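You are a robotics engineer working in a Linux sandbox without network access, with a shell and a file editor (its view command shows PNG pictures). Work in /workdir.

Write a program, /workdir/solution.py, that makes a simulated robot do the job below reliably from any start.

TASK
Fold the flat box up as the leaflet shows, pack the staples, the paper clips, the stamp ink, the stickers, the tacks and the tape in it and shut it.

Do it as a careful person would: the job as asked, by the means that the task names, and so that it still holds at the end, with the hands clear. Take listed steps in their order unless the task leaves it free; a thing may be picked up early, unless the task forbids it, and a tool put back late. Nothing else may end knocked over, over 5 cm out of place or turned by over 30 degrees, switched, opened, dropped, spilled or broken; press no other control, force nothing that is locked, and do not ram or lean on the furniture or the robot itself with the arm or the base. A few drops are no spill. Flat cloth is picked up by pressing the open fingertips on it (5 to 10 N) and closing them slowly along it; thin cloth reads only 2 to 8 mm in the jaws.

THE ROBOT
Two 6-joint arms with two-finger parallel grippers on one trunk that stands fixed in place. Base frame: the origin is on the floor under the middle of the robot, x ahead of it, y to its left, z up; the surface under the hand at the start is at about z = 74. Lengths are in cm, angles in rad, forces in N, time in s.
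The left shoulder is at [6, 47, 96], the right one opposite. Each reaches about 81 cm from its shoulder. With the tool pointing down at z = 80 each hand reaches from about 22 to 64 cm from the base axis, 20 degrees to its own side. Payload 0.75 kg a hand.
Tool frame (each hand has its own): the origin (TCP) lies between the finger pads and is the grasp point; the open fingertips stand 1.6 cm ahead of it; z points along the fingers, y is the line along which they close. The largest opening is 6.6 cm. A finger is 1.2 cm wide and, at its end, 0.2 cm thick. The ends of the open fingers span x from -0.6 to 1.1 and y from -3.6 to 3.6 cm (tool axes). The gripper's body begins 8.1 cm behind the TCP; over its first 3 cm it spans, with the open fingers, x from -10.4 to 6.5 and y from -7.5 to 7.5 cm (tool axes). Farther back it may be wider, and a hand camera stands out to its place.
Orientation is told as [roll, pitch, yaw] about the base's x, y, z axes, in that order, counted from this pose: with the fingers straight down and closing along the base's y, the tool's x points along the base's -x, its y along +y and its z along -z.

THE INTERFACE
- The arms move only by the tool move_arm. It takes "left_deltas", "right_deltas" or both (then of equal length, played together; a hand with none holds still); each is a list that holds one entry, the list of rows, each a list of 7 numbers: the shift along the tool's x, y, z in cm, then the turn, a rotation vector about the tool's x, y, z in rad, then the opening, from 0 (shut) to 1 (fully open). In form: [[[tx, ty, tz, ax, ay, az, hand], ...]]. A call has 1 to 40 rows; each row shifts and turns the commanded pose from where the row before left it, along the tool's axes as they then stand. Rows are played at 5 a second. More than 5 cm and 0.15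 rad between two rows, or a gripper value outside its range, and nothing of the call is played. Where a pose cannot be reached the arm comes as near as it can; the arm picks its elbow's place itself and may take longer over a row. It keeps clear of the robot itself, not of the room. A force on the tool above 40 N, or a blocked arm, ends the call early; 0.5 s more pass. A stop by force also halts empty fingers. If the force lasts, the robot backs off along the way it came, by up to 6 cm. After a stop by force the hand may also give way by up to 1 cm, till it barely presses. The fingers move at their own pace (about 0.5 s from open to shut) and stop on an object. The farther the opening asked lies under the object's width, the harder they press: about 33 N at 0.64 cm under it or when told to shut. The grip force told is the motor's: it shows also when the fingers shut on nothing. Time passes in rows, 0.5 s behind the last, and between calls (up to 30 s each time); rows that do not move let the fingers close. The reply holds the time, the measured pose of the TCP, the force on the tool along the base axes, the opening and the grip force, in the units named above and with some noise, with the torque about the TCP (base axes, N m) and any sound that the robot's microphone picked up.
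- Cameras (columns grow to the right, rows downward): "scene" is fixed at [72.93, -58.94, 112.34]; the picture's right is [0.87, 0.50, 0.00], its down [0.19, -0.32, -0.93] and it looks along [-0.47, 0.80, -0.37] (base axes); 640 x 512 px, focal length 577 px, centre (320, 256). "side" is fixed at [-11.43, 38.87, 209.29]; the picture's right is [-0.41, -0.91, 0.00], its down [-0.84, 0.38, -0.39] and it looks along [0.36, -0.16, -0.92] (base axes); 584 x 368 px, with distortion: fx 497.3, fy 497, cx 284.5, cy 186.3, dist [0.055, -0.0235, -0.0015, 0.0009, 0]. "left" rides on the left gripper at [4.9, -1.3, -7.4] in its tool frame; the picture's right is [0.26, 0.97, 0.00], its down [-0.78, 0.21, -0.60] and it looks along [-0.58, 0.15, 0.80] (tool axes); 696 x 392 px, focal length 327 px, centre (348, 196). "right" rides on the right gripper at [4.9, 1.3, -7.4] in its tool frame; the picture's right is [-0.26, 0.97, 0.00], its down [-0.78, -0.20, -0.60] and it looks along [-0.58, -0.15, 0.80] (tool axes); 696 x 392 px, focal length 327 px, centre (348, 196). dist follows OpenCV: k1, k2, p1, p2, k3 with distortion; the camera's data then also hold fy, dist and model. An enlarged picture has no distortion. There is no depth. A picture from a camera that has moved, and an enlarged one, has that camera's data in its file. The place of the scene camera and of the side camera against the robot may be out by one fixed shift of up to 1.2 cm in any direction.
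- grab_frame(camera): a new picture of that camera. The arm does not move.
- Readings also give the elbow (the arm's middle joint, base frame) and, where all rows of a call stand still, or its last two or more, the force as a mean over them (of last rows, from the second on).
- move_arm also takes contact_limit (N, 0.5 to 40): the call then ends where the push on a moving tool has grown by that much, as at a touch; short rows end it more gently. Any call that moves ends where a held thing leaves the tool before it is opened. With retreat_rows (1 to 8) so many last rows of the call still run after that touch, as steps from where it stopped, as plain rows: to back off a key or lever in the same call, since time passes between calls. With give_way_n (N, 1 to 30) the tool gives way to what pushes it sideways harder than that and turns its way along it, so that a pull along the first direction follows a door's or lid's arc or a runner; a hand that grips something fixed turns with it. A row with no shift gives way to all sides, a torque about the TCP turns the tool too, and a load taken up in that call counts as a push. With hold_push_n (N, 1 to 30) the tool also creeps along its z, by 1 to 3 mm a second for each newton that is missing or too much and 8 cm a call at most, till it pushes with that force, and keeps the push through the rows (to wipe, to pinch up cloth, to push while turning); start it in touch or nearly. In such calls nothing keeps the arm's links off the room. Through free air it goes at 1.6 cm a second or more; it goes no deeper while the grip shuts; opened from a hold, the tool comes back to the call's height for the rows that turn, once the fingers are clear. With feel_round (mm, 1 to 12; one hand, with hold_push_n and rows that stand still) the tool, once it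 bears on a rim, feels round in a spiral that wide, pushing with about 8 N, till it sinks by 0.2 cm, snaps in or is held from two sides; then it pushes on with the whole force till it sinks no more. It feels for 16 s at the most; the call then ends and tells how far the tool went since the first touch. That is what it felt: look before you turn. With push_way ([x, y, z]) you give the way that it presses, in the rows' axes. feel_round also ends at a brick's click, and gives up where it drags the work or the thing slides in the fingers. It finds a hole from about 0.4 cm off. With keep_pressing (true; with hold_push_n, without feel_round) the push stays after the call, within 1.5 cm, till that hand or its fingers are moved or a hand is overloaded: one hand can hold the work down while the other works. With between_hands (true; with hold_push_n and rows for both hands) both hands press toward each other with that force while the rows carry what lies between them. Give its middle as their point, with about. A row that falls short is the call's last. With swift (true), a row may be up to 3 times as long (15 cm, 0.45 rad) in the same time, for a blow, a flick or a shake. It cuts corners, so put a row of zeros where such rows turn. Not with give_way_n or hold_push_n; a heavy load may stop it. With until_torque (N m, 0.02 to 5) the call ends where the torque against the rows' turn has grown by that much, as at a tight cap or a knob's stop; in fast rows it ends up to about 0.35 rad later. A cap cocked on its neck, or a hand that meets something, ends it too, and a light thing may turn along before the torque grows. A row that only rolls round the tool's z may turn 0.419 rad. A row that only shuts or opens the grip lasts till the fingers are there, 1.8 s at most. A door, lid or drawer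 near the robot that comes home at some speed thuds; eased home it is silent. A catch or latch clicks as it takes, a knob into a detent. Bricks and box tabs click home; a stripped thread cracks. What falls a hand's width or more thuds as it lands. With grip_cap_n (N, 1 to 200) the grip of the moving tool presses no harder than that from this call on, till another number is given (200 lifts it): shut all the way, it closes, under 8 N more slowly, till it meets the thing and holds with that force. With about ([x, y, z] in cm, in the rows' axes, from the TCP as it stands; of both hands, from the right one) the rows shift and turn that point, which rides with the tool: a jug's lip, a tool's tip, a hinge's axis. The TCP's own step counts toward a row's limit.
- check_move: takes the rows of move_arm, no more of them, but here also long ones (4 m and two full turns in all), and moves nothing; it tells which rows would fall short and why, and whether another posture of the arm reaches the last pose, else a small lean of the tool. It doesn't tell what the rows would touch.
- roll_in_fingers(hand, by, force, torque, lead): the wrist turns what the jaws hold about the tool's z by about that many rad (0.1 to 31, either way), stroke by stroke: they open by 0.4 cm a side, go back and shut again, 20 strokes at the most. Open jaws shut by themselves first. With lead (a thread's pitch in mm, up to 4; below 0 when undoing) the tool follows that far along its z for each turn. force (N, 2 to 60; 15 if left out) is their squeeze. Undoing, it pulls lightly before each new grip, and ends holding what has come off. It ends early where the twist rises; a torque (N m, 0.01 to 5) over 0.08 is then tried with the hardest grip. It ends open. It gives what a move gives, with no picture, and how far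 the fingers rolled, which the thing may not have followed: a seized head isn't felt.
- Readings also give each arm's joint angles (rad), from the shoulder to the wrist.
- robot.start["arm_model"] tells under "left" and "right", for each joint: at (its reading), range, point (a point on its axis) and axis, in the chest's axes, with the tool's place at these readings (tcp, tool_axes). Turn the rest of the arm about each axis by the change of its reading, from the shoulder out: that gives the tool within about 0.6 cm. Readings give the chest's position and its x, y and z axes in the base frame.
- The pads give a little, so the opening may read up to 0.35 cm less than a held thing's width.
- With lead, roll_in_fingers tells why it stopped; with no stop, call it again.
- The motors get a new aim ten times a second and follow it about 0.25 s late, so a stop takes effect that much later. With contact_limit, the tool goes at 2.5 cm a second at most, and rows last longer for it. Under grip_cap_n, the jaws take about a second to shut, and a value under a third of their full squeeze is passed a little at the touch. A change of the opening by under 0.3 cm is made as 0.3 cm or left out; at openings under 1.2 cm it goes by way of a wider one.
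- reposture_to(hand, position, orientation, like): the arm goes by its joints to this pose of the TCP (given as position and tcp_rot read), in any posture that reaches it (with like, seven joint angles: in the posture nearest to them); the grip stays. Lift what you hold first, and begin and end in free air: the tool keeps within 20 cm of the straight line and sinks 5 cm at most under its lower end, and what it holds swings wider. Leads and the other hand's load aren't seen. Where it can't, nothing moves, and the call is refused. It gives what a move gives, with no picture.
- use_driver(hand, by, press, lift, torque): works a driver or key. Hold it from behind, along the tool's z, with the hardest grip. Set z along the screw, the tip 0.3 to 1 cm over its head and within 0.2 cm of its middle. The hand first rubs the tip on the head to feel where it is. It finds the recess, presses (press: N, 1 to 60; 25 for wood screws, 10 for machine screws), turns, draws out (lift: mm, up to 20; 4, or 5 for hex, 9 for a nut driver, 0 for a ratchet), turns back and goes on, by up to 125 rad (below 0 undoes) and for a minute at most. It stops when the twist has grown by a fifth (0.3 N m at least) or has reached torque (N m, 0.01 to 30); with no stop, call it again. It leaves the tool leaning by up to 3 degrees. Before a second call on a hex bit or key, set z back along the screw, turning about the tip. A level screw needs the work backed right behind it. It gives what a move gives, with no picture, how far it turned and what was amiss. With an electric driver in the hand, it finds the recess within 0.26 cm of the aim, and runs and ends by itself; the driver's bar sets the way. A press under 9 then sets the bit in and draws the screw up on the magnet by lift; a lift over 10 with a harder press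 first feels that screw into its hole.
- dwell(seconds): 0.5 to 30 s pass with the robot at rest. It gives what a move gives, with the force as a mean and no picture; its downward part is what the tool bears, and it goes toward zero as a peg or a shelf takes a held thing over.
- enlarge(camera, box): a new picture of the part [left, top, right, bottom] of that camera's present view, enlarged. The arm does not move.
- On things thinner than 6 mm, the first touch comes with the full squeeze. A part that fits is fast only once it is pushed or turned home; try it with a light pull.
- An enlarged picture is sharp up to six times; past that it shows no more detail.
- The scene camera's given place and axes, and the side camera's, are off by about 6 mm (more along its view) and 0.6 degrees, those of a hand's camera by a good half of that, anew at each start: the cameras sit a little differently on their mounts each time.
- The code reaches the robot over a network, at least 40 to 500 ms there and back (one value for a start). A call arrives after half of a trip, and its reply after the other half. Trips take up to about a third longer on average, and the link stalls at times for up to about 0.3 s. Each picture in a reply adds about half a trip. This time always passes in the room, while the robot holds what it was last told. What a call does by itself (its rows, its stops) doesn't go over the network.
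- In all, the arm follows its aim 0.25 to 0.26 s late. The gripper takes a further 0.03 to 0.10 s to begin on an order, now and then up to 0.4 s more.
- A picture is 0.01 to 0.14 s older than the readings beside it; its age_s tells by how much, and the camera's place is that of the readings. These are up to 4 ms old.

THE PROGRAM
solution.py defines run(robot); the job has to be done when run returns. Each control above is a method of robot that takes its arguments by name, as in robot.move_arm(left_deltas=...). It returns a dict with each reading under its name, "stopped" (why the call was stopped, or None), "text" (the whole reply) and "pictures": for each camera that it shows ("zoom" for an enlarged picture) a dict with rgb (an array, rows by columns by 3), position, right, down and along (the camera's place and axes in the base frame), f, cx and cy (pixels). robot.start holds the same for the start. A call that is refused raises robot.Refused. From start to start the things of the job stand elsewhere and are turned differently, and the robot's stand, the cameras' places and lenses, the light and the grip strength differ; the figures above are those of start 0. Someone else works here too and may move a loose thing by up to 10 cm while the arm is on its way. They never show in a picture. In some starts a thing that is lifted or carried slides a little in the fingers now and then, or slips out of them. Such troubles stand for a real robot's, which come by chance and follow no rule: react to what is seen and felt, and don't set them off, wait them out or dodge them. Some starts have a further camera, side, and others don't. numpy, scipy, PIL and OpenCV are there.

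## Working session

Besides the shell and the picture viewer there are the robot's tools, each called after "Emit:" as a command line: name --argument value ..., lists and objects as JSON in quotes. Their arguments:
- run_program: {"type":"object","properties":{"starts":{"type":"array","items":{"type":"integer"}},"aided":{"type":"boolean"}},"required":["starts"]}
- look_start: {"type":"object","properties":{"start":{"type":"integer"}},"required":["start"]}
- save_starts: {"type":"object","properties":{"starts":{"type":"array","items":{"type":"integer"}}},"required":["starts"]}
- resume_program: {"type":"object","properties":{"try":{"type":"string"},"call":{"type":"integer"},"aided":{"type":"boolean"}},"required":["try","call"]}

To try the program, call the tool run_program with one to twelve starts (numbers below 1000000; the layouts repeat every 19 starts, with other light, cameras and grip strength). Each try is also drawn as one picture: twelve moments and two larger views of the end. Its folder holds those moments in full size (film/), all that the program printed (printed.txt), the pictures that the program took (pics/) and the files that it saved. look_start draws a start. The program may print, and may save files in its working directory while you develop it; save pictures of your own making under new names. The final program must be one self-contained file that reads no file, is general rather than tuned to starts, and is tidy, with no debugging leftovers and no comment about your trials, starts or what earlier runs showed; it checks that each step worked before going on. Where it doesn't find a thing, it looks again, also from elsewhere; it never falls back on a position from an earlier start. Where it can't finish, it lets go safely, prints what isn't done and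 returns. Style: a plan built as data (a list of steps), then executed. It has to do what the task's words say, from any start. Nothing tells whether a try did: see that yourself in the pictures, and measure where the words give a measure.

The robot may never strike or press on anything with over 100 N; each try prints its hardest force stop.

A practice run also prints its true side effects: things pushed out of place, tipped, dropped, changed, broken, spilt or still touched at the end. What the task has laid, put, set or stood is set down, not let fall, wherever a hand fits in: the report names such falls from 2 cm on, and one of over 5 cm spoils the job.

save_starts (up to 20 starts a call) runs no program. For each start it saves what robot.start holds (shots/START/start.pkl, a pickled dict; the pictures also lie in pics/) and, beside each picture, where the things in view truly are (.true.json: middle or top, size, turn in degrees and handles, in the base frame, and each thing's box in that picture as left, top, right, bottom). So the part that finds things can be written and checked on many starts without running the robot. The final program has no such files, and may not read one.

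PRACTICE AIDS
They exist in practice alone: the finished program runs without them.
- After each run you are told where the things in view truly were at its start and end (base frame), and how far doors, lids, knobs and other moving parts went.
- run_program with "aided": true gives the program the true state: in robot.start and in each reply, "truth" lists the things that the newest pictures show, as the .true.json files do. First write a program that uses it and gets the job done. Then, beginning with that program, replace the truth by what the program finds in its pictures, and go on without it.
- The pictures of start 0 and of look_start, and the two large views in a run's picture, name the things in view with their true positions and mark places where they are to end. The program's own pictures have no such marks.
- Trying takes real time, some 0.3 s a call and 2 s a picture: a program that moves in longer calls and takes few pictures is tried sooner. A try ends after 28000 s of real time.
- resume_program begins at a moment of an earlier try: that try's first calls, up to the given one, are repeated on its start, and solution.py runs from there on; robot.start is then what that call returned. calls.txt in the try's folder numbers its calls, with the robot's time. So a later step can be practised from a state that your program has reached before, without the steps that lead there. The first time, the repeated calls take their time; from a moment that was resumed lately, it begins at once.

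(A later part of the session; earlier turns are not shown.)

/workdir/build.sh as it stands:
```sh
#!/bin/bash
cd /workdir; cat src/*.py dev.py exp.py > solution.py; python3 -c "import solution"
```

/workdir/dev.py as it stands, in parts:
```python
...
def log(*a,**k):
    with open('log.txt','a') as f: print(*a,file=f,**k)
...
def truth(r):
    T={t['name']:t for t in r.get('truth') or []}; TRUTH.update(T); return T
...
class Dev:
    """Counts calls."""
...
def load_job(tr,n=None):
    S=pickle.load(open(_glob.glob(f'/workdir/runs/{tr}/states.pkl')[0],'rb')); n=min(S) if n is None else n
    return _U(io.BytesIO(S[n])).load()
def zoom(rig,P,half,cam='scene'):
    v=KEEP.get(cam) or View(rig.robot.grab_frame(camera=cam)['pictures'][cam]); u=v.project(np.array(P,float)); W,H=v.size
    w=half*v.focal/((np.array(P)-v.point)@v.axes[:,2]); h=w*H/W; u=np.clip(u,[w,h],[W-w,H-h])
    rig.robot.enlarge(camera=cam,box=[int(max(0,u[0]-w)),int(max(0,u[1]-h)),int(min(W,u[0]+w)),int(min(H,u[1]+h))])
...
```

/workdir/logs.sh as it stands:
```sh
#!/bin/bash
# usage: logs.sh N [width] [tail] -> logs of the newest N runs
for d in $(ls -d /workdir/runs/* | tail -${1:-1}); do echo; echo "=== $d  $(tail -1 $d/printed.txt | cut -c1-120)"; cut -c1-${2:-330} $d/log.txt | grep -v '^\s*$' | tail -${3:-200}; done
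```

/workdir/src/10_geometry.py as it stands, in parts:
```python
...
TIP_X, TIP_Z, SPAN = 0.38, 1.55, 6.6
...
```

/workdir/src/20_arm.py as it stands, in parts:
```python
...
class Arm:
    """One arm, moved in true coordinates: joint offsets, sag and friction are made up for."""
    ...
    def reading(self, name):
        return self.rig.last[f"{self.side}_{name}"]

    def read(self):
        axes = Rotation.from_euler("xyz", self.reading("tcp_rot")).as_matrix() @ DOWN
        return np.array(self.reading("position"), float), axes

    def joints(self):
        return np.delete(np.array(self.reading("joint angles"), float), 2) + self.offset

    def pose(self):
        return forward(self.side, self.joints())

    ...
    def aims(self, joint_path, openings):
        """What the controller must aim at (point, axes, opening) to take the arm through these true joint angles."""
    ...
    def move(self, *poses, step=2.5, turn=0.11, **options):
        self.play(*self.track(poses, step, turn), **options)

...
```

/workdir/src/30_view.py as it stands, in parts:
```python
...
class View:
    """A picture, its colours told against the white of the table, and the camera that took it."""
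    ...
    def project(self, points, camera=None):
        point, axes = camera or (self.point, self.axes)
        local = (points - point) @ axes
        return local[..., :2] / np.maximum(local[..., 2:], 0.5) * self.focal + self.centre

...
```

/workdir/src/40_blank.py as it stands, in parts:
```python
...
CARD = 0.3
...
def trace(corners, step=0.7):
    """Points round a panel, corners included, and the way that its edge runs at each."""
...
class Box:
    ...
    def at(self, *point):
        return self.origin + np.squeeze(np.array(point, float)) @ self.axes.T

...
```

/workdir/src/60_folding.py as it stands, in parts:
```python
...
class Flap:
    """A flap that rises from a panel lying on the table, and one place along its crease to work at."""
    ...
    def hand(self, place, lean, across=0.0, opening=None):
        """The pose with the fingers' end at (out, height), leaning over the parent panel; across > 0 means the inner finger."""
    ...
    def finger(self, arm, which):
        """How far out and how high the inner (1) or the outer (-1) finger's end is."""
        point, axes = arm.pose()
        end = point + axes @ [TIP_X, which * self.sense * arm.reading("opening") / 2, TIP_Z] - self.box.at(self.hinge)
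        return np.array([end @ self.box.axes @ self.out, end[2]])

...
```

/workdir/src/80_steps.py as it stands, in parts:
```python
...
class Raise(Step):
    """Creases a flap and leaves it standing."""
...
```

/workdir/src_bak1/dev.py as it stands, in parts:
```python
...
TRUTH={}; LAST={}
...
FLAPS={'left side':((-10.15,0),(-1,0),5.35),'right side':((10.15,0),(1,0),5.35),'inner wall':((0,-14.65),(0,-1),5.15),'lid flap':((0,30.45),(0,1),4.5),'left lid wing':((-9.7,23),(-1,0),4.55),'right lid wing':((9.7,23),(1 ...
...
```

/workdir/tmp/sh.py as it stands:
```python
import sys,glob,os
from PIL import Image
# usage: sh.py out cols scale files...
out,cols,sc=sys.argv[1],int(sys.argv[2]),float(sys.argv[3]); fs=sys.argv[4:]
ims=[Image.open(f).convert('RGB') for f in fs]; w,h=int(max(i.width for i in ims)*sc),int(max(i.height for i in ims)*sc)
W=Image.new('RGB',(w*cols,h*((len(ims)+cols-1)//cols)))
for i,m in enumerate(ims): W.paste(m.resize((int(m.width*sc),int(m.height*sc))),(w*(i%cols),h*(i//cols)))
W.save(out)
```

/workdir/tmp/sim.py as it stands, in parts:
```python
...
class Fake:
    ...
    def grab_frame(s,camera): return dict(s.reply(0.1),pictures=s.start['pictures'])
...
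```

View /workdir/tmp/m.png

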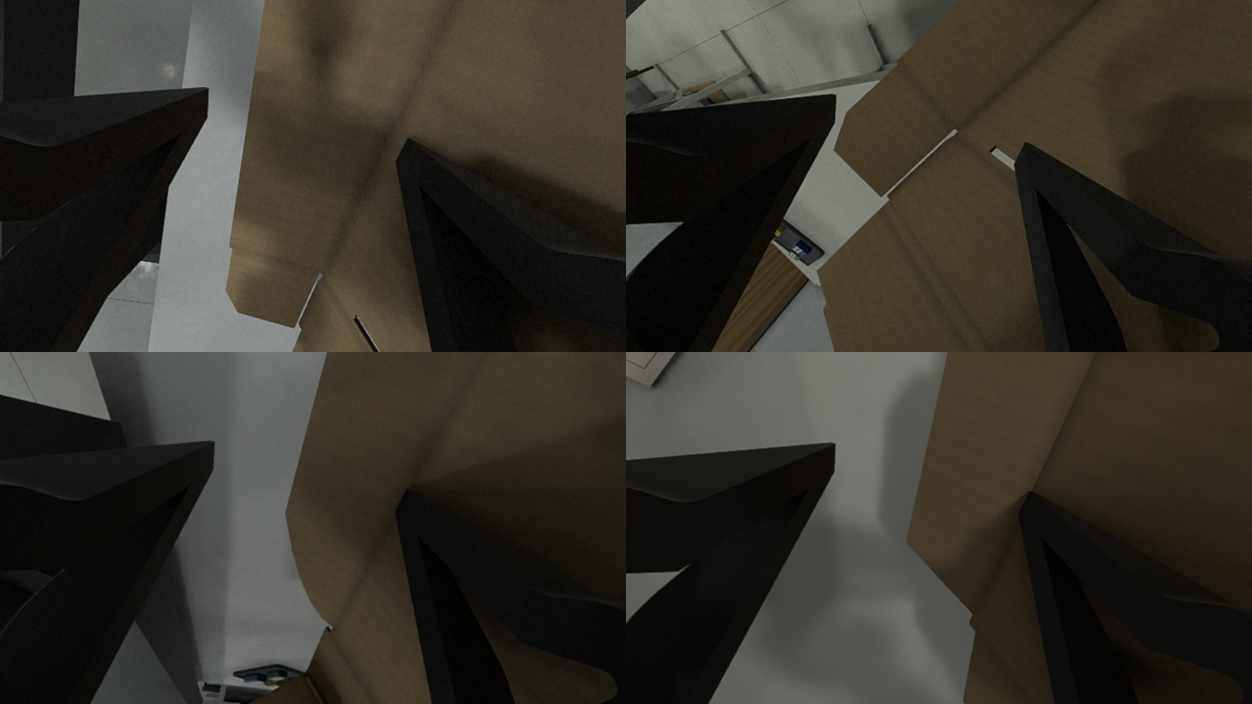

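```bash
cd /workdir; sed -n '/^234 /,/^252 /p' runs/116_start18/calls.txt; ls runs/116_start18/pics | sed -n 1,400p | awk -F_ '$1>280 && $1<296' | tr '\n' ' '; sed -n 1,60p src/10_geometry.py; for s in 14 0 9; do echo; echo == $s; grep -o 'shut o=[^|]*| tilt [^|]*' runs/116_start$s/log.txt | cut -c1-90; done
```

```text
234 364.1 s grab_frame
235 366.1 s move_arm
236 366.1 s grab_frame
237 369.8 s move_arm
238 371.2 s move_arm
239 371.9 s move_arm
240 372.7 s move_arm
241 373.9 s move_arm
242 374.8 s move_arm
243 380.4 s move_arm
244 381.9 s move_arm
245 383.7 s move_arm
246 385.4 s move_arm
247 388.5 s dwell
248 389.7 s move_arm
249 391.6 s move_arm
250 392.9 s move_arm
251 395.7 s move_arm
252 395.8 s grab_frame
292_left.json 292_left.png 294_left.json 294_left.png import re
from contextlib import suppress
from itertools import product

import cv2
import numpy as np
from scipy.ndimage import grey_erosion
from scipy.optimize import least_squares
from scipy.spatial import ConvexHull
from scipy.spatial.transform import Rotation

# ---------------------------------------------------------------- geometry

X, Y, Z = np.eye(3)
DOWN = np.diag([-1.0, 1.0, -1.0])


def cos(degrees):
    return np.cos(np.radians(degrees))


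def sin(degrees):
    return np.sin(np.radians(degrees))


def unit(v):
    v = np.asarray(v, float)
    return v / np.linalg.norm(v)


def spin(vector):
    """Rotation matrix of a rotation vector."""
    x, y, z = vector
    angle = (x * x + y * y + z * z) ** 0.5
    if angle < 1e-9:
        return np.eye(3)
    k = np.array([[0, -z, y], [z, 0, -x], [-y, x, 0]]) / angle
    return np.eye(3) + np.sin(angle) * k + (1 - np.cos(angle)) * k @ k


def rot(axis, degrees):
    return spin(unit(axis) * np.radians(degrees))


def turn_of(matrix):
    return Rotation.from_matrix(matrix).as_rotvec()


def frame(along, across):
    """Tool axes with the fingers pointing along one way and closing across another."""
    z = unit(along)
    y = unit(across - z * np.dot(across, z))
    return np.column_stack([np.cross(y, z), y, z])


def climb(score, start, steps, finest):
    """Walks uphill from a start, in ever smaller steps, down to a share of the first ones."""
    here, size = np.array(start, float), 1.0
    best = score(here)
    while size >= finest:

== 14
shut o=6.0 F=17 a=0 h=-0.1 16 24 29 | tilt 55 o=5.3 F=28 a=53 h=-0.3
shut o=6.4 F=16 a=25 h=0.1 12 10 14 | tilt 99 o=4.1 F=16 a=79 h=-1.7
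shut o=6.0 F=22 a=0 h=0.0 25 25 14 | tilt None o=4.3 F=11 a=22 h=-0.7
shut o=6.3 F=20 a=22 h=0.2 23 24 20 | tilt 86 o=4.5 F=20 a=89 h=0.2
shut o=5.9 F=17 a=0 h=0.0 12 25 20 | tilt 56 o=5.2 F=20 a=45 h=-0.4
shut o=5.0 F=25 a=0 h=0.1 24 23 19 | tilt 54 o=4.1 F=18 a=52 h=-0.4
shut o=6.1 F=20 a=25 h=0.6 21 19 18 | tilt 104 o=2.9 F=13 a=106 h=0.6
shut o=5.3 F=17 a=0 h=-0.1 16 18 23 | tilt 57 o=4.5 F=25 a=55 h=-0.3
shut o=6.2 F=13 a=28 h=0.3 12 12 20 | tilt 110 o=3.1 F=19 a=87 h=-0.9
shut o=5.1 F=22 a=0 h=0.0 17 18 28 | tilt 56 o=4.6 F=30 a=57 h=0.0
shut o=6.3 F=20 a=28 h=0.1 13 7 16 | tilt 108 o=3.3 F=16 a=83 h=-1.9

== 0
shut o=6.3 F=19 a=0 h=-0.2 16 18 26 | tilt 58 o=5.4 F=25 a=56 h=-0.6
shut o=6.1 F=16 a=28 h=-0.1 15 10 13 | tilt 104 o=3.8 F=13 a=87 h=-1.8
shut o=5.6 F=11 a=0 h=0.3 13 19 24 | tilt 52 o=4.9 F=23 a=51 h=-0.1
shut o=5.8 F=9 a=26 h=0.5 18 18 20 | tilt 95 o=3.7 F=13 a=97 h=0.5
shut o=5.9 F=20 a=0 h=-0.2 16 18 29 | tilt 56 o=5.4 F=30 a=42 h=-0.4
shut o=5.1 F=12 a=0 h=0.1 35 21 22 | tilt 55 o=4.1 F=20 a=53 h=-0.3
shut o=6.0 F=10 a=26 h=0.7 28 22 10 | tilt 108 o=3.0 F=9 a=113 h=0.9
shut o=5.5 F=25 a=1 h=-0.2 16 22 19 | tilt 59 o=4.1 F=19 a=52 h=-1.0
shut o=6.6 F=19 a=25 h=0.2 11 14 10 | tilt 108 o=3.7 F=11 a=76 h=-1.3
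shut o=5.6 F=17 a=1 h=0.1 12 28 9 | tilt None o=3.4 F=5 a=25 h=-0.6
shut o=6.5 F=19 a=25 h=0.1 10 18 9 | tilt 102 o=3.3 F=9 a=78 h=-1.4

== 9
shut o=6.0 F=25 a=0 h=-0.3 17 18 25 | tilt None o=4.0 F=29 a=10 h=-0.9
shut o=6.1 F=18 a=10 h=-0.1 15 12 25 | tilt 56 o=4.9 F=25 a=60 h=-1.2
shut o=6.4 F=20 a=31 h=-0.0 14 4 13 | tilt 105 o=3.6 F=14 a=97 h=-1.1
shut o=6.2 F=21 a=0 h=-0.1 15 27 20 | tilt 57 o=4.9 F=19 a=50 h=-1.1
shut o=6.4 F=18 a=24 h=0.1 22 22 15 | tilt 102 o=3.7 F=18 a=103 h=0.1
shut o=6.0 F=15 a=0 h=0.3 22 23 18 | tilt 57 o=5.2 F=16 a=44 h=-0.2
shut o=4.9 F=20 a=0 h=0.1 23 22 21 | tilt 54 o=4.2 F=19 a=51 h=-0.2
shut o=6.4 F=24 a=25 h=0.3 21 18 16 | tilt 107 o=2.9 F=11 a=109 h=0.3
shut o=5.5 F=22 a=1 h=-0.3 17 20 21 | tilt 59 o=4.2 F=21 a=52 h=-1.0
shut o=6.5 F=21 a=26 h=0.2 14 8 16 | tilt 111 o=3.0 F=16 a=107 h=0.0
shut o=5.4 F=19 a=0 h=-0.1 16 23 20 | tilt 58 o=4.2 F=20 a=52 h=-1.1
shut o=6.2 F=22 a=26 h=-0.1 12 9 14 | tilt 110 o=2.9 F=13 a=105 h=-0.8
```

```bash
cd /workdir; cat > exp_stick.py <<'E'
def stuck_setup(robot,tr,n,origin,yaw,name,call):
    job,old,first,K,T=load_job(tr,n); KEEP.update(K); TRUTH.update(T); job.rig.robot,job.rig.last=Dev(robot,call),robot.start
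    box,arm=job.box,job.left; box.origin=np.array([*origin,box.origin[2]]); box.yaw=yaw
    arm.goal=arm.joints(); arm.way=np.zeros(6); arm.opening=arm.reading('opening')
    R=arm.pose()[1]; shape=Raise.FLAPS[name][:3]
    flap=max((Flap(box,*shape,s) for s in (1,-1)),key=lambda f:np.trace(f.hand((0,0),49)[1].T@R))
    flap.name,flap.hinge0=name,flap.hinge.copy()
    flap.hinge+=Z*(flap.finger(arm,1)[1]-CARD)
    arm.push=(-Z*20,flap.sense*arm.opening/2); arm.aim=arm.aims([arm.goal],[arm.opening])[0][:2]; arm.squeeze=8
    return job,box,arm,flap
def bs(tag,arm,flap):
    T=truth(arm.rig.last); b=T.get('flat box'); t=T.get('flat box '+flap.name)
    log(tag,'in',flap.finger(arm,1),'F',arm.reading('contact_force'),'o',arm.reading('opening'),'box',b and (b['centre'],b['tilt']),t and (t['now'],t['pivot']))
def tipzoom(arm,flap):
    v=View(arm.rig.robot.grab_frame(camera='left')['pictures']['left']); p,R=arm.read()
    u=v.project(p+R@[TIP_X,flap.sense*arm.reading('opening')/2,TIP_Z]); arm.rig.robot.enlarge(camera='left',box=[int(u[0]-70),int(u[1]-40),int(u[0]+70),int(u[1]+40)])
E
cat > exp.py <<'E'
exec(open('/workdir/exp_stick.py').read())
def run(robot):
  try:
    job,box,arm,flap=stuck_setup(robot,'116_start18',202,(42.4,38.6),-11,'left side',247)
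    gap=arm.reading('opening'); pin=flap.finger(arm,1); lean=49; bs('start',arm,flap); tipzoom(arm,flap)
    arm.push, eased = Arm.push, min(gap + 1.0, SPAN)
    arm.move(flap.hand(pin, lean, gap / 2, gap), flap.hand(pin + [-0.3, 0.4], lean, eased / 2, eased), turn=0.147, grip_cap_n=200); bs('eased',arm,flap); tipzoom(arm,flap)
    arm.move(flap.hand(pin + [1.0, 2.5], 20, SPAN / 2, SPAN), turn=0.147, grip_cap_n=200); bs('off',arm,flap); tipzoom(arm,flap)
    arm.move(flap.hand(pin + [1.0, 6], 20, SPAN / 2, SPAN)); bs('high',arm,flap); tipzoom(arm,flap); zoom(job.rig,box.at([-8,0,4]),12)
    for lean in (10,0,-5):
        arm.move(flap.hand(pin + [0, 1], lean, SPAN / 2, SPAN)); arm.push=(-Z*6,flap.sense*SPAN/2); arm.move(flap.hand(pin , lean, SPAN / 2, SPAN),step=0.4); bs(f'down {lean}',arm,flap); tipzoom(arm,flap)
        arm.push=Arm.push; arm.move(flap.hand(pin + [0, 3], lean, SPAN / 2, SPAN)); bs('up',arm,flap)
  except Exception: log(traceback.format_exc())
E
./build.sh
```

```text
(no output)
```

Emit:
resume_program --try "116_start18" --call 247 --aided true

```text
start 18: the program ran to its end; ended at 404 s after 28 calls; force stops 0; side effects: none; picture: runs/117_start18/film.png
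truly, at the start (base frame, cm): flat box middle [47.1, 18.3, 74.1], turned -6.0 degrees; staples middle [69.9, -18.8, 75.3], turned 125.0 degrees; flat box inside top [47.1, 18.5, 74.3], turned -6.0 degrees; paper clips middle [65.2, -11.4, 75.4], turned 118.0 degrees; stamp ink middle [63.4, -23.0, 75.7], turned 124.0 degrees; stickers middle [58.6, -15.6, 75.3], turned 120.0 degrees; tacks middle [56.8, -27.2, 75.4], turned 127.0 degrees; tape middle [52.1, -19.8, 75.3], turned 119.0 degrees; flat box left front ear middle [33.3, 8.4, 74.1], turned to -0.0 degrees (shut 90.0, open 0.0); flat box left side middle [34.4, 19.6, 74.1], turned to 0.0 degrees (shut 90.0, open 0.0); grey goods tray middle [61.0, -19.3, 74.6], turned 122.0 degrees; flat box front wall middle [46.0, 7.1, 74.1], turned to -0.0 degrees (shut 90.0, open 0.0); flat box wall top middle [45.7, 4.1, 74.1], turned to -0.0 degrees (shut 90.0, open 0.0); flat box inner wall middle [45.4, 1.2, 74.1], turned to -0.0 degrees (shut 90.0, open 0.0); flat box left back ear middle [35.5, 30.8, 74.1], turned to 0.0 degrees (shut 90.0, open 0.0); flat box back wall middle [48.3, 29.6, 74.1], turned to -0.0 degrees (shut 90.0, open 0.0)
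truly, at the end (base frame, cm): flat box middle [43.0, 37.8, 74.1], turned -11.0 degrees; staples middle [69.9, -18.8, 75.3], turned 125.0 degrees; flat box inside top [43.0, 38.0, 74.3], turned -11.0 degrees; paper clips middle [65.2, -11.4, 75.4], turned 118.0 degrees; stamp ink middle [63.4, -23.0, 75.7], turned 124.0 degrees; stickers middle [58.6, -15.6, 75.3], turned 120.0 degrees; tacks middle [56.8, -27.2, 75.4], turned 127.0 degrees; tape middle [52.1, -19.8, 75.3], turned 119.0 degrees; flat box left side middle [31.1, 40.1, 76.0], turned to 42.8 degrees (shut 90.0, open 0.0); flat box left front ear middle [29.0, 29.1, 76.0], turned to 0.1 degrees (shut 90.0, open 0.0); flat box left back ear middle [33.2, 51.2, 76.0], turned to 0.1 degrees (shut 90.0, open 0.0); flat box front wall middle [40.9, 26.7, 74.2], turned to 0.0 degrees (shut 90.0, open 0.0); flat box back wall middle [45.1, 49.0, 74.1], turned to -0.0 degrees (shut 90.0, open 0.0); flat box wall top middle [40.3, 23.8, 74.2], turned to 0.3 degrees (shut 90.0, open 0.0); flat box inner wall middle [39.8, 20.9, 74.2], turned to 0.4 degrees (shut 90.0, open 0.0); flat box left lid wing middle [35.7, 62.1, 74.2], turned to 1.3 degrees (shut 90.0, open 0.0)
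truly, parts that move: flat box left front ear turns from 90 (shut) to 0 (open) degrees: -0 at the start, -0 to 0.3 on the way, 0.1 at the end; flat box left side turns from 90 (shut) to 0 (open) degrees: 0 at the start, 0 to 99.8 on the way, 42.8 at the end; flat box front wall turns from 90 (shut) to 0 (open) degrees: -0 at the start, -0.1 to 0.7 on the way, 0 at the end; flat box wall top turns from 90 (shut) to 0 (open) degrees: -0 at the start, -0.1 to 0.3 on the way, 0.3 at the end; flat box inner wall turns from 90 (shut) to 0 (open) degrees: -0 at the start, -0 to 0.4 on the way, 0.4 at the end; flat box left back ear turns from 90 (shut) to 0 (open) degrees: 0 at the start, 0 to 0.3 on the way, 0.1 at the end; flat box back wall turns from 90 (shut) to 0 (open) degrees: -0 at the start, -1.2 to 0.2 on the way, -0 at the end; flat box left lid wing turns from 90 (shut) to 0 (open) degrees: 0 at the start, 0 to 1.3 on the way, 1.3 at the end
```

```bash
cd /workdir; ./logs.sh 1 300; d=$(ls -d runs/* | tail -1); ls $d/pics | grep png | tr '\n' ' '
```

```text
=== /workdir/runs/117_start18  
start in [-1.62  0.3 ] F [0.1, 0.8, 19.3] o 3.7 box ([42.5, 38.0, 74.1], 0) (99.8, [32.5, 39.9, 74.1])
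eased in [-1.57  0.69] F [2.8, -0.6, -1.8] o 4.71 box ([43.7, 37.8, 74.2], 1) (65.4, [33.7, 39.6, 74.3])
off in [-0.45  2.88] F [1.4, 0.6, -0.3] o 6.6 box ([43.7, 37.8, 74.2], 0) (54.9, [33.7, 39.6, 74.2])
high in [-0.37  6.31] F [-0.8, -0.5, -0.8] o 6.6 box ([43.7, 37.8, 74.2], 0) (54.9, [33.7, 39.6, 74.2])
down 10 in [-1.09  0.45] F [-0.2, 0.9, 16.7] o 6.53 box ([43.7, 37.8, 74.3], 1) (27.7, [33.7, 39.6, 74.1])
up in [-1.38  3.31] F [-0.4, 0.6, -1.1] o 6.6 box ([43.5, 37.8, 74.1], 0) (42.8, [33.5, 39.7, 74.1])
down 0 in [-1.04  0.42] F [0.1, 1.3, 11.8] o 6.6 box ([43.5, 37.8, 74.2], 0) (34.7, [33.5, 39.7, 74.1])
up in [-1.43  3.42] F [-0.2, -0.2, -1.8] o 6.6 box ([43.2, 37.8, 74.2], 0) (42.8, [33.2, 39.7, 74.2])
down -5 in [-0.95  0.32] F [1.2, 0.9, 8.5] o 6.6 box ([43.2, 37.8, 74.1], 0) (42.8, [33.2, 39.7, 74.1])
up in [-1.37  3.43] F [-1.4, 0.1, -0.6] o 6.6 box ([43.0, 37.8, 74.1], 0) (42.8, [33.0, 39.8, 74.1])
288_left.png 289_zoom.png 291_left.png 292_zoom.png 294_left.png 295_zoom.png 297_left.png 298_zoom.png 299_scene.png 300_zoom.png 303_left.png 304_zoom.png 308_left.png 309_zoom.png 313_left.png 314_zoom.png 
```

```bash
cd /workdir; cat > exp.py <<'E'
exec(open('/workdir/exp_stick.py').read())
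def run(robot):
  try:
    job,box,arm,flap=stuck_setup(robot,'116_start18',202,(42.4,38.6),-11,'left side',249)
    flap.hinge[2]=0.1; arm.push=Arm.push; arm.squeeze=200; arm.aim=arm.aims([arm.goal],[SPAN])[0][:2]
    pin=np.array([-1.6,0.3]); bs('start',arm,flap); tipzoom(arm,flap)
    arm.move(flap.hand(pin + [1.0, 6], 20, SPAN / 2, SPAN)); bs('high',arm,flap); tipzoom(arm,flap); zoom(job.rig,box.at([-8,0,4]),12); zoom(job.rig,box.at([-8,0,6]),5)
    for lean in (20,10,0,-5,35,49):
        arm.move(flap.hand(pin + [0, 1], lean, SPAN / 2, SPAN)); arm.push=(-Z*6,flap.sense*SPAN/2); arm.move(flap.hand(pin , lean, SPAN / 2, SPAN),step=0.4); bs(f'down {lean}',arm,flap)
        arm.push=Arm.push; arm.move(flap.hand(pin + [0, 3], lean, SPAN / 2, SPAN)); bs('up',arm,flap)
  except Exception: log(traceback.format_exc())
E
./build.sh
```

```text
(no output)
```

Emit:
resume_program --try "116_start18" --call 249 --aided true

```text
start 18: the program ran to its end; ended at 414 s after 27 calls; force stops 0; side effects: none; picture: runs/118_start18/film.png
truly, at the start (base frame, cm): flat box middle [47.1, 18.3, 74.1], turned -6.0 degrees; staples middle [69.9, -18.8, 75.3], turned 125.0 degrees; flat box inside top [47.1, 18.5, 74.3], turned -6.0 degrees; paper clips middle [65.2, -11.4, 75.4], turned 118.0 degrees; stamp ink middle [63.4, -23.0, 75.7], turned 124.0 degrees; stickers middle [58.6, -15.6, 75.3], turned 120.0 degrees; tacks middle [56.8, -27.2, 75.4], turned 127.0 degrees; tape middle [52.1, -19.8, 75.3], turned 119.0 degrees; flat box left front ear middle [33.3, 8.4, 74.1], turned to -0.0 degrees (shut 90.0, open 0.0); flat box left side middle [34.4, 19.6, 74.1], turned to 0.0 degrees (shut 90.0, open 0.0); grey goods tray middle [61.0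, -19.3, 74.6], turned 122.0 degrees; flat box front wall middle [46.0, 7.1, 74.1], turned to -0.0 degrees (shut 90.0, open 0.0); flat box wall top middle [45.7, 4.1, 74.1], turned to -0.0 degrees (shut 90.0, open 0.0); flat box inner wall middle [45.4, 1.2, 74.1], turned to -0.0 degrees (shut 90.0, open 0.0); flat box left back ear middle [35.5, 30.8, 74.1], turned to 0.0 degrees (shut 90.0, open 0.0); flat box back wall middle [48.3, 29.6, 74.1], turned to -0.0 degrees (shut 90.0, open 0.0)
truly, at the end (base frame, cm): flat box middle [42.3, 37.9, 74.1], turned -11.0 degrees; staples middle [69.9, -18.8, 75.3], turned 125.0 degrees; flat box inside top [42.3, 38.1, 74.3], turned -11.0 degrees; paper clips middle [65.2, -11.4, 75.4], turned 118.0 degrees; stamp ink middle [63.4, -23.0, 75.7], turned 124.0 degrees; stickers middle [58.6, -15.6, 75.3], turned 120.0 degrees; tacks middle [56.8, -27.2, 75.4], turned 127.0 degrees; tape middle [52.1, -19.8, 75.3], turned 119.0 degrees; flat box left side middle [30.8, 40.2, 76.3], turned to 53.9 degrees (shut 90.0, open 0.0); flat box left front ear middle [28.6, 29.2, 76.3], turned to 0.1 degrees (shut 90.0, open 0.0); flat box left back ear middle [33.0, 51.3, 76.3], turned to 0.1 degrees (shut 90.0, open 0.0); flat box front wall middle [40.1, 26.8, 74.2], turned to 0.1 degrees (shut 90.0, open 0.0); flat box back wall middle [44.5, 49.0, 74.2], turned to 0.0 degrees (shut 90.0, open 0.0); flat box wall top middle [39.5, 23.9, 74.2], turned to 0.2 degrees (shut 90.0, open 0.0); flat box right side middle [52.3, 35.9, 76.8], turned to 88.4 degrees (shut 90.0, open 0.0); flat box inner wall middle [38.9, 21.0, 74.2], turned to 0.3 degrees (shut 90.0, open 0.0)
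truly, parts that move: flat box left front ear turns from 90 (shut) to 0 (open) degrees: -0 at the start, -0 to 0.1 on the way, 0.1 at the end; flat box left side turns from 90 (shut) to 0 (open) degrees: 0 at the start, 0 to 99.8 on the way, 53.9 at the end; flat box front wall turns from 90 (shut) to 0 (open) degrees: -0 at the start, -0 to 0.2 on the way, 0.1 at the end; flat box wall top turns from 90 (shut) to 0 (open) degrees: -0 at the start, -0 to 0.3 on the way, 0.2 at the end; flat box inner wall turns from 90 (shut) to 0 (open) degrees: -0 at the start, -0 to 0.4 on the way, 0.3 at the end; flat box left back ear turns from 90 (shut) to 0 (open) degrees: 0 at the start, 0 to 0.1 on the way, 0.1 at the end; flat box back wall turns from 90 (shut) to 0 (open) degrees: -0 at the start, -3.1 to 5.3 on the way, 0 at the end; flat box right side turns from 90 (shut) to 0 (open) degrees: 88.8 at the start, 88.4 to 88.8 on the way, 88.4 at the end
```

```bash
cd /workdir; ./logs.sh 1 300; d=$(ls -d runs/* | tail -1); python3 tmp/sh.py tmp/m.png 2 0.9 $(ls $d/pics/*zoom.png | head -4)
```

```text
=== /workdir/runs/118_start18  
start in [-0.72  2.8 ] F [1.6, 0.3, -1.7] o 6.56 box ([40.2, 38.3, 81.6], 34) (54.2, [32.0, 40.0, 75.9])
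high in [-0.37  6.4 ] F [-0.5, 0.6, -1.6] o 6.56 box ([39.6, 38.4, 85.7], 38) (54.2, [31.7, 40.0, 79.4])
down 20 in [-1.44  0.35] F [-1.2, 2.0, 8.7] o 6.49 box ([42.3, 37.9, 74.1], 0) (53.9, [32.4, 39.9, 74.1])
up in [-1.57  3.45] F [0.0, 0.7, -1.0] o 6.56 box ([42.3, 37.9, 74.1], 0) (53.9, [32.4, 39.9, 74.1])
down 10 in [-0.87  0.32] F [-1.3, 0.4, 7.7] o 6.51 box ([42.3, 37.9, 74.1], 0) (53.9, [32.4, 39.9, 74.1])
up in [-1.51  3.49] F [-0.7, -0.1, -1.0] o 6.56 box ([42.3, 37.9, 74.1], 0) (53.9, [32.4, 39.9, 74.1])
down 0 in [-0.84  0.26] F [-2.1, 1.4, 11.9] o 6.49 box ([42.3, 37.9, 74.1], 0) (53.9, [32.4, 39.9, 74.1])
up in [-1.42  3.5 ] F [-0.7, -0.2, -0.2] o 6.56 box ([42.3, 37.9, 74.1], 0) (53.9, [32.4, 39.9, 74.1])
down -5 in [-0.94  0.25] F [-0.2, 1.5, 7.5] o 6.53 box ([42.3, 37.9, 74.1], 0) (53.9, [32.4, 39.9, 74.1])
up in [-1.46  3.49] F [-0.1, -0.1, -1.3] o 6.56 box ([42.3, 37.9, 74.1], 0) (53.9, [32.3, 39.9, 74.1])
down 35 in [-1.35  0.38] F [-2.5, 1.3, 8.7] o 6.45 box ([42.3, 37.9, 74.1], 0) (53.9, [32.3, 39.9, 74.1])
up in [-1.62  3.41] F [2.6, -1.0, -0.5] o 6.56 box ([42.3, 37.9, 74.1], 0) (53.9, [32.3, 39.9, 74.1])
down 49 in [-1.42  0.39] F [-1.9, -0.1, 10.3] o 6.4 box ([42.3, 37.9, 74.1], 0) (53.9, [32.3, 39.9, 74.1])
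up in [-1.35  3.19] F [2.5, -0.4, -2.0] o 6.56 box ([42.3, 37.9, 74.1], 0) (53.9, [32.3, 39.9, 74.1])
```

View /workdir/tmp/m.png

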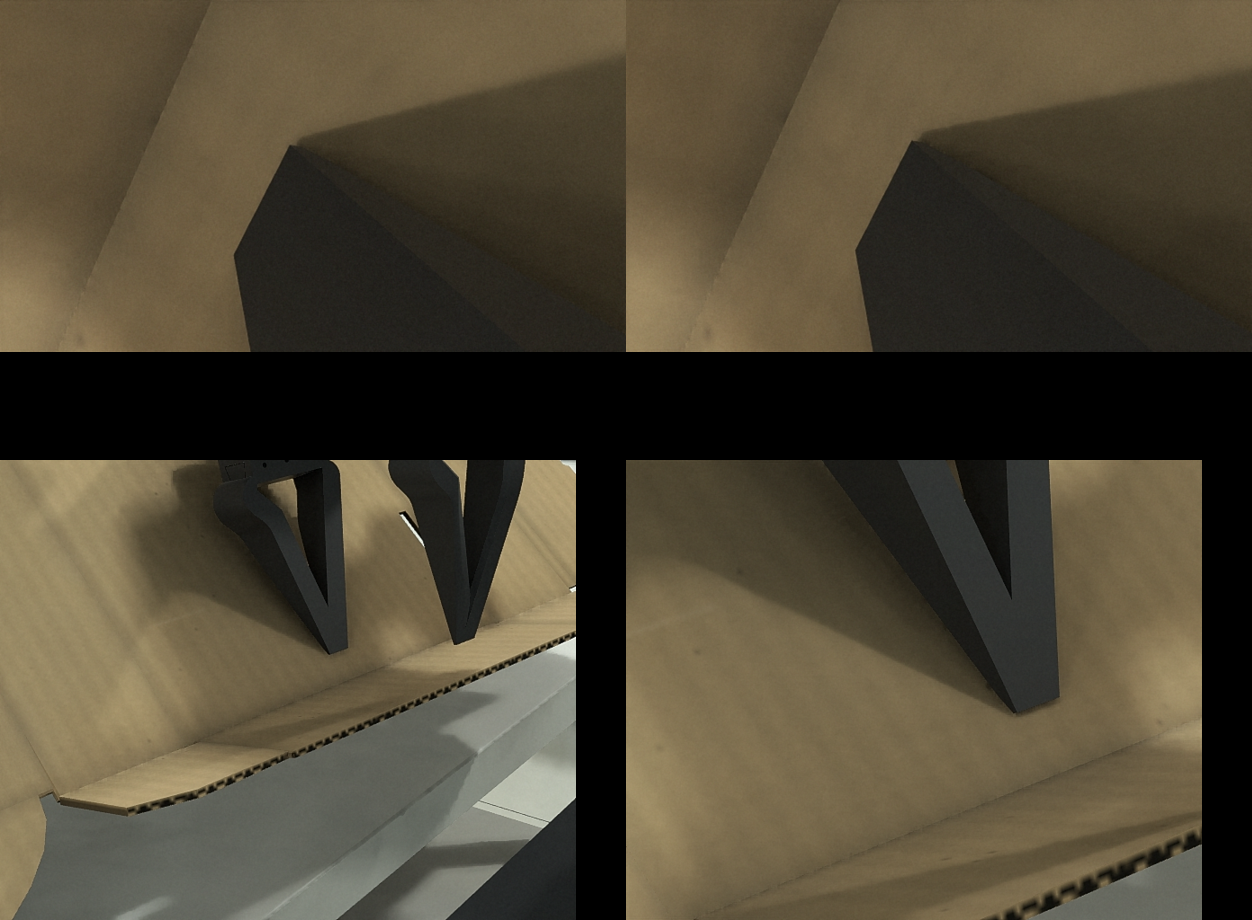

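```bash
cd /workdir; cat src/75_placing.py; cat src/15_room.py
```

```text
# ---------------------------------------------------------------- where the box has to stand

def carried(box, places, points):
    """Points that go with the box, for each of many places (x, y, yaw) of it; and the turns."""
    turns = Rotation.from_euler("z", places[:, 2:] - box.yaw, degrees=True).as_matrix()
    origins = np.c_[places[:, :2], np.full(len(places), box.origin[2])]
    return (np.asarray(points) - box.origin) @ turns.transpose(0, 2, 1) + origins[:, None], turns


def footing(room, box, places):
    """By how much the box, standing at each place, stays clear of other things and on the table."""
    base = carried(box, places, box.at(np.c_[PANELS["base"][3], np.zeros(4)]))[0]
    return np.minimum(room.clearance(carried(box, places, box.edges()[0][::3])[0]).min(1), room.support(base).min(1) + 2)


def elbow_room(room, box, needs, places):
    """By how much the hands, with the box at each place, stay within reach and clear of other things on their best paths."""
    def margin(side, path):
        points, turns = carried(box, places, [pose[0] for pose in path])
        reach = leeway(side, points, turns[:, None] @ np.array([pose[1] for pose in path]))
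        borne = np.where(points[..., 2] < TABLE + 2.5, room.support(points) + 3, np.inf)
        hands = carried(box, places, np.concatenate([hull(pose) for pose in path]))[0]
        return np.minimum(np.minimum(reach, borne).min(1), room.clearance(hands).min(1))

    return np.min([np.full(len(places), 9.0)] + [np.max([margin(side, path) for path in paths], 0) for side, paths in needs], 0)


def roomiest(arm, box, paths):
    """Of several paths that do the same, the one with the most room that the arm can follow."""
    def worth(path):
        return min(elbow_room(arm.rig.room, box, [(arm.side, [path])], box.state[None, :3])[0], 2.5) - 0.3 * arm.effort(path)

    return max(paths, key=worth)


def true_margin(rig, box, step):
    """The room that a step has with the box where it is, on those of its paths that the joints can follow."""
    needs = [(side, [path for path in paths if rig.arms[side].posture_for(path) is not None]) for side, paths in step.needs(box)]
    return elbow_room(rig.room, box, needs, box.state[None, :3])[0] if all(paths for _, paths in needs) else -np.inf


def rate_places(room, box, steps, places):
    """The places that will do for the first step, and that step's margin at each; those that also suit the next steps come first."""
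    room_left = elbow_room(room, box, steps[0].needs(box), places)
    places, room_left = places[room_left > -1], room_left[room_left > -1]
    if len(places):
        room_left = np.minimum(room_left, 1.5 * footing(room, box, places))
    worth = 4 * np.minimum(room_left, 1.5) + np.minimum(room_left, 4) - np.linalg.norm((places - box.state[:3]) * [0.1, 0.1, 0.05], axis=1)
    lasting = room_left.copy()
    for step in steps[1:]:
        still = lasting > 0
        if still.any():
            lasting[still] = np.minimum(lasting[still], elbow_room(room, box, step.needs(box), places[still]))
            worth += 0.4 * np.clip(lasting, 0, 2.5)
    order = np.argsort(-worth)
    order = order[room_left[order] > -1]
    return places[order], room_left[order]


def best_places(room, box, steps, rough):
    places = rate_places(room, box, steps, rough)[0]
    if not len(places):
        return places, np.zeros(0)
    fine = np.array(list(product((-0.5, -0.25, 0, 0.25, 0.5), (-1, 0, 1), (-2, -1, 0, 1, 2))))
    return rate_places(room, box, steps, np.r_[np.concatenate([place + fine for place in places[:3]]), places[3:300:3]])


def slide_holds(box):
    """The poses by which the left hand can slide the box: pinching a raised side, or else pressing on its floor."""
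    sides = [s for hand, s in HANDED.items() if box.bend[f"{hand} side"] > 70]
    if sides:
        return [on_side(box, s, v, 0, sense) for s in sides for v in (3, -3) for sense in (1, -1)]
    return [on_floor(box, u, v, across) for u, v in ((0, 5), (5, 5), (-5, 5), (0, 14), (5, 0), (-5, 14)) for across in (X, -X, Y, -Y)]


class Slides:
    """The ways to all places (x, y, yaw) on a lattice to which the box can be slid, for each hold on it."""

    LEAST, STRIDE, COUNT = np.array([18, -4, -40]), np.array([1.0, 2.0, 4.0]), np.array([45, 41, 19])
    NEIGHBOURS = np.array(list(product((-1, 0, 1), repeat=3)))
    LENGTHS = np.linalg.norm(NEIGHBOURS * [1, 2, 1.5], axis=1)
    BARRED = 1e4

    def __init__(self, arm, box):
        self.arm, self.box, self.holds, room = arm, box, slide_holds(box), arm.rig.room
        self.own = np.clip(np.int32((box.state[:3] - self.LEAST) // self.STRIDE), 0, self.COUNT - 1)
        self.places = box.state[:3] + (np.moveaxis(np.indices(self.COUNT), 0, -1) - self.own) * self.STRIDE
        clear = np.array([footing(room, box, sheet.reshape(-1, 3)) for sheet in self.places]).reshape(self.COUNT)
        free, self.lengths = clear > min(clear[tuple(self.own)] - 0.2, 0.3), []
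        for hold in self.holds:
            least = np.full(self.COUNT, -1.0)
            least[free] = elbow_room(room, box, [("left", [[hold]])], self.places[free])
            toll = np.where(least > 0.5, 0.05 + np.clip(2.5 - np.minimum(clear, least), 0, None) ** 2, self.BARRED)
            self.lengths.append(self.spread(toll))
        self.reached = self.places[np.min(self.lengths, 0) < self.BARRED]

    def spread(self, toll):
        """How long the way to each place is, tolls included."""
        lengths, before = np.full(self.COUNT, self.BARRED), None
        lengths[tuple(self.own)] = 0 if toll[tuple(self.own)] < self.BARRED else self.BARRED
        while not np.array_equal(lengths, before):
            lengths, before = np.minimum(lengths, grey_erosion(lengths, structure=-self.LENGTHS.reshape(3, 3, 3)) + toll), lengths
        return lengths

    def path(self, place):
        """The poses in which the hand slides the box to a place; None if it cannot."""
        box, found = self.box, []
        for hold, lengths in zip(self.holds, self.lengths):
            cell, route = np.clip(np.int32(np.round((place - box.state[:3]) / self.STRIDE)) + self.own, 0, self.COUNT - 1), [place]
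            length = lengths[tuple(cell)]
            while 0 < lengths[tuple(cell)] < self.BARRED:
                around = np.clip(cell + self.NEIGHBOURS, 0, self.COUNT - 1)
                cell = around[np.argmin(lengths[tuple(around.T)] + self.LENGTHS)]
                route.append(self.places[tuple(cell)])
            if length < self.BARRED:
                own = (hold[0] - box.origin) @ box.axes, box.axes.T @ hold[1], hold[2]
                path = [hold] + [Box(x, y, box.origin[2], yaw).place(own) for x, y, yaw in route[:max(len(route) - 1, 1):2][::-1]]
                found.append((self.arm.effort(path) + 0.15 * np.linalg.norm(own[0] - [0, 6, 0]) + 0.02 * length, path))
        effort, path = min(found, key=lambda item: item[0], default=(np.inf, None))
        return path if effort < np.inf else None


def slide(arm, box, path):
    pressing = path[0][2] > 0
    arm.begin(path, SPAN if pressing else 4.5, box.above)
    if pressing:
        hold_down(arm, path[0], 12)
    else:
        pinch(arm, path[0], 4.5)
    start = arm.pose()
    with suppress(Trouble):
        arm.move(*path[1:], step=1.5, turn=0.05)
        for _ in range(2):
            (point, axes), (aim, aimed) = arm.pose(), forward(arm.side, arm.goal)
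            arm.move((aim + (path[-1][0] - point) * [1, 1, 0], spin(Z * turn_of(path[-1][1] @ axes.T)) @ aimed))
    point, axes = arm.pose()
    turn = np.degrees(turn_of(axes @ start[1].T)[2])
    box.take_state(np.r_[(point + rot(Z, turn) @ (box.origin - start[0]))[:2], box.yaw + turn, box.state[3:]])
    arm.push = Arm.push
    arm.move((point + Z * pressing, axes))
    if not pressing:
        arm.grip(3.0)
    arm.rise(box.above)


def better_place(rig, box, steps, enough):
    """The path that slides the box to where the first of some steps needs it; None if it may stay."""
    here = true_margin(rig, box, steps[0])
    if here > enough:
        return None
    slides = Slides(rig.left, box)
    for place, margin in list(zip(*best_places(rig.room, box, steps, slides.reached)))[:150]:
        wanted = max(here + 0.4, min(margin - 0.5, 1.5), -0.6)
        if margin > wanted and true_margin(rig, box.in_state(np.r_[place, box.state[3:]]), steps[0]) > wanted:
            path = slides.path(place)
            if path:
                log(f'\n  slide {box.state[:3]} -> {place} margin {here:.1f} -> {margin:.1f}')
                return path
    if here < -0.6:
        raise Trouble("there is no room for the hands")
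    return None


# ---------------------------------------------------------------- what stands round the box

TABLE = 74.0
BENCH_FRONT, BENCH_UNDERSIDE, BENCH_TOP = 18.4, 78.5, 91.0
LEAFLET_HALF, LEAFLET_HEIGHT = 22.0, 27.0
TRAY_HALF, TRAY_RIM, TRAY_FLOOR, GOODS_TOP = np.array([9.5, 12.5]), 1.2, 0.4, 3.0


class Room:
    """The robot's own bench and shoulders, the leaflet, the tray, and the part of the table that is known to be there."""

    leaflet = tray = table = None

    def widen_table(self, points):
        self.table = ConvexHull(np.r_[np.array(points)[:, :2], self.table.points if self.table else np.zeros((0, 2))])

    def clearance(self, points, tray=True):
        """How far each point is from the nearest of these things."""
        x, z = points[..., 0], points[..., 2]
        gap = np.maximum(x - BENCH_FRONT, np.maximum(z - BENCH_TOP, BENCH_UNDERSIDE - z))
        for shoulder in SHOULDER.values():
            gap = np.minimum(gap, np.maximum(np.hypot(x - shoulder[0], points[..., 1] - shoulder[1]) - 10, z - shoulder[2] - 14))
        if self.leaflet:
            local = (points - self.leaflet[0]) @ self.leaflet[1]
            beside = np.maximum(np.abs(local[..., 1]) - LEAFLET_HALF, z - TABLE - LEAFLET_HEIGHT)
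            gap = np.minimum(gap, np.maximum(-local[..., 0], beside))
        if self.tray and tray:
            beside = self.off_tray(points)
            gap = np.minimum(gap, np.minimum(np.maximum(beside, z - TABLE - TRAY_RIM), np.maximum(beside + 2, z - TABLE - GOODS_TOP)))
        return gap

    def off_tray(self, points):
        local = np.abs((points - self.tray[0]) @ self.tray[1][:, :2]) - TRAY_HALF
        return np.maximum(local[..., 0], local[..., 1])

    def support(self, points):
        """How far inside the known part of the table each point lies."""
        return -(points[..., :2] @ self.table.equations[:, :2].T + self.table.equations[:, 2]).max(-1)

    def in_sight(self, eye, points):
        """Which points the bench does not hide."""
        edge = BENCH_FRONT - 1.9
        share = (edge - points[:, 0]) / np.maximum(eye[0] - points[:, 0], 0.1)
        return (points[:, 0] > edge) | (points[:, 2] + share * (eye[2] - points[:, 2]) < BENCH_UNDERSIDE)
```

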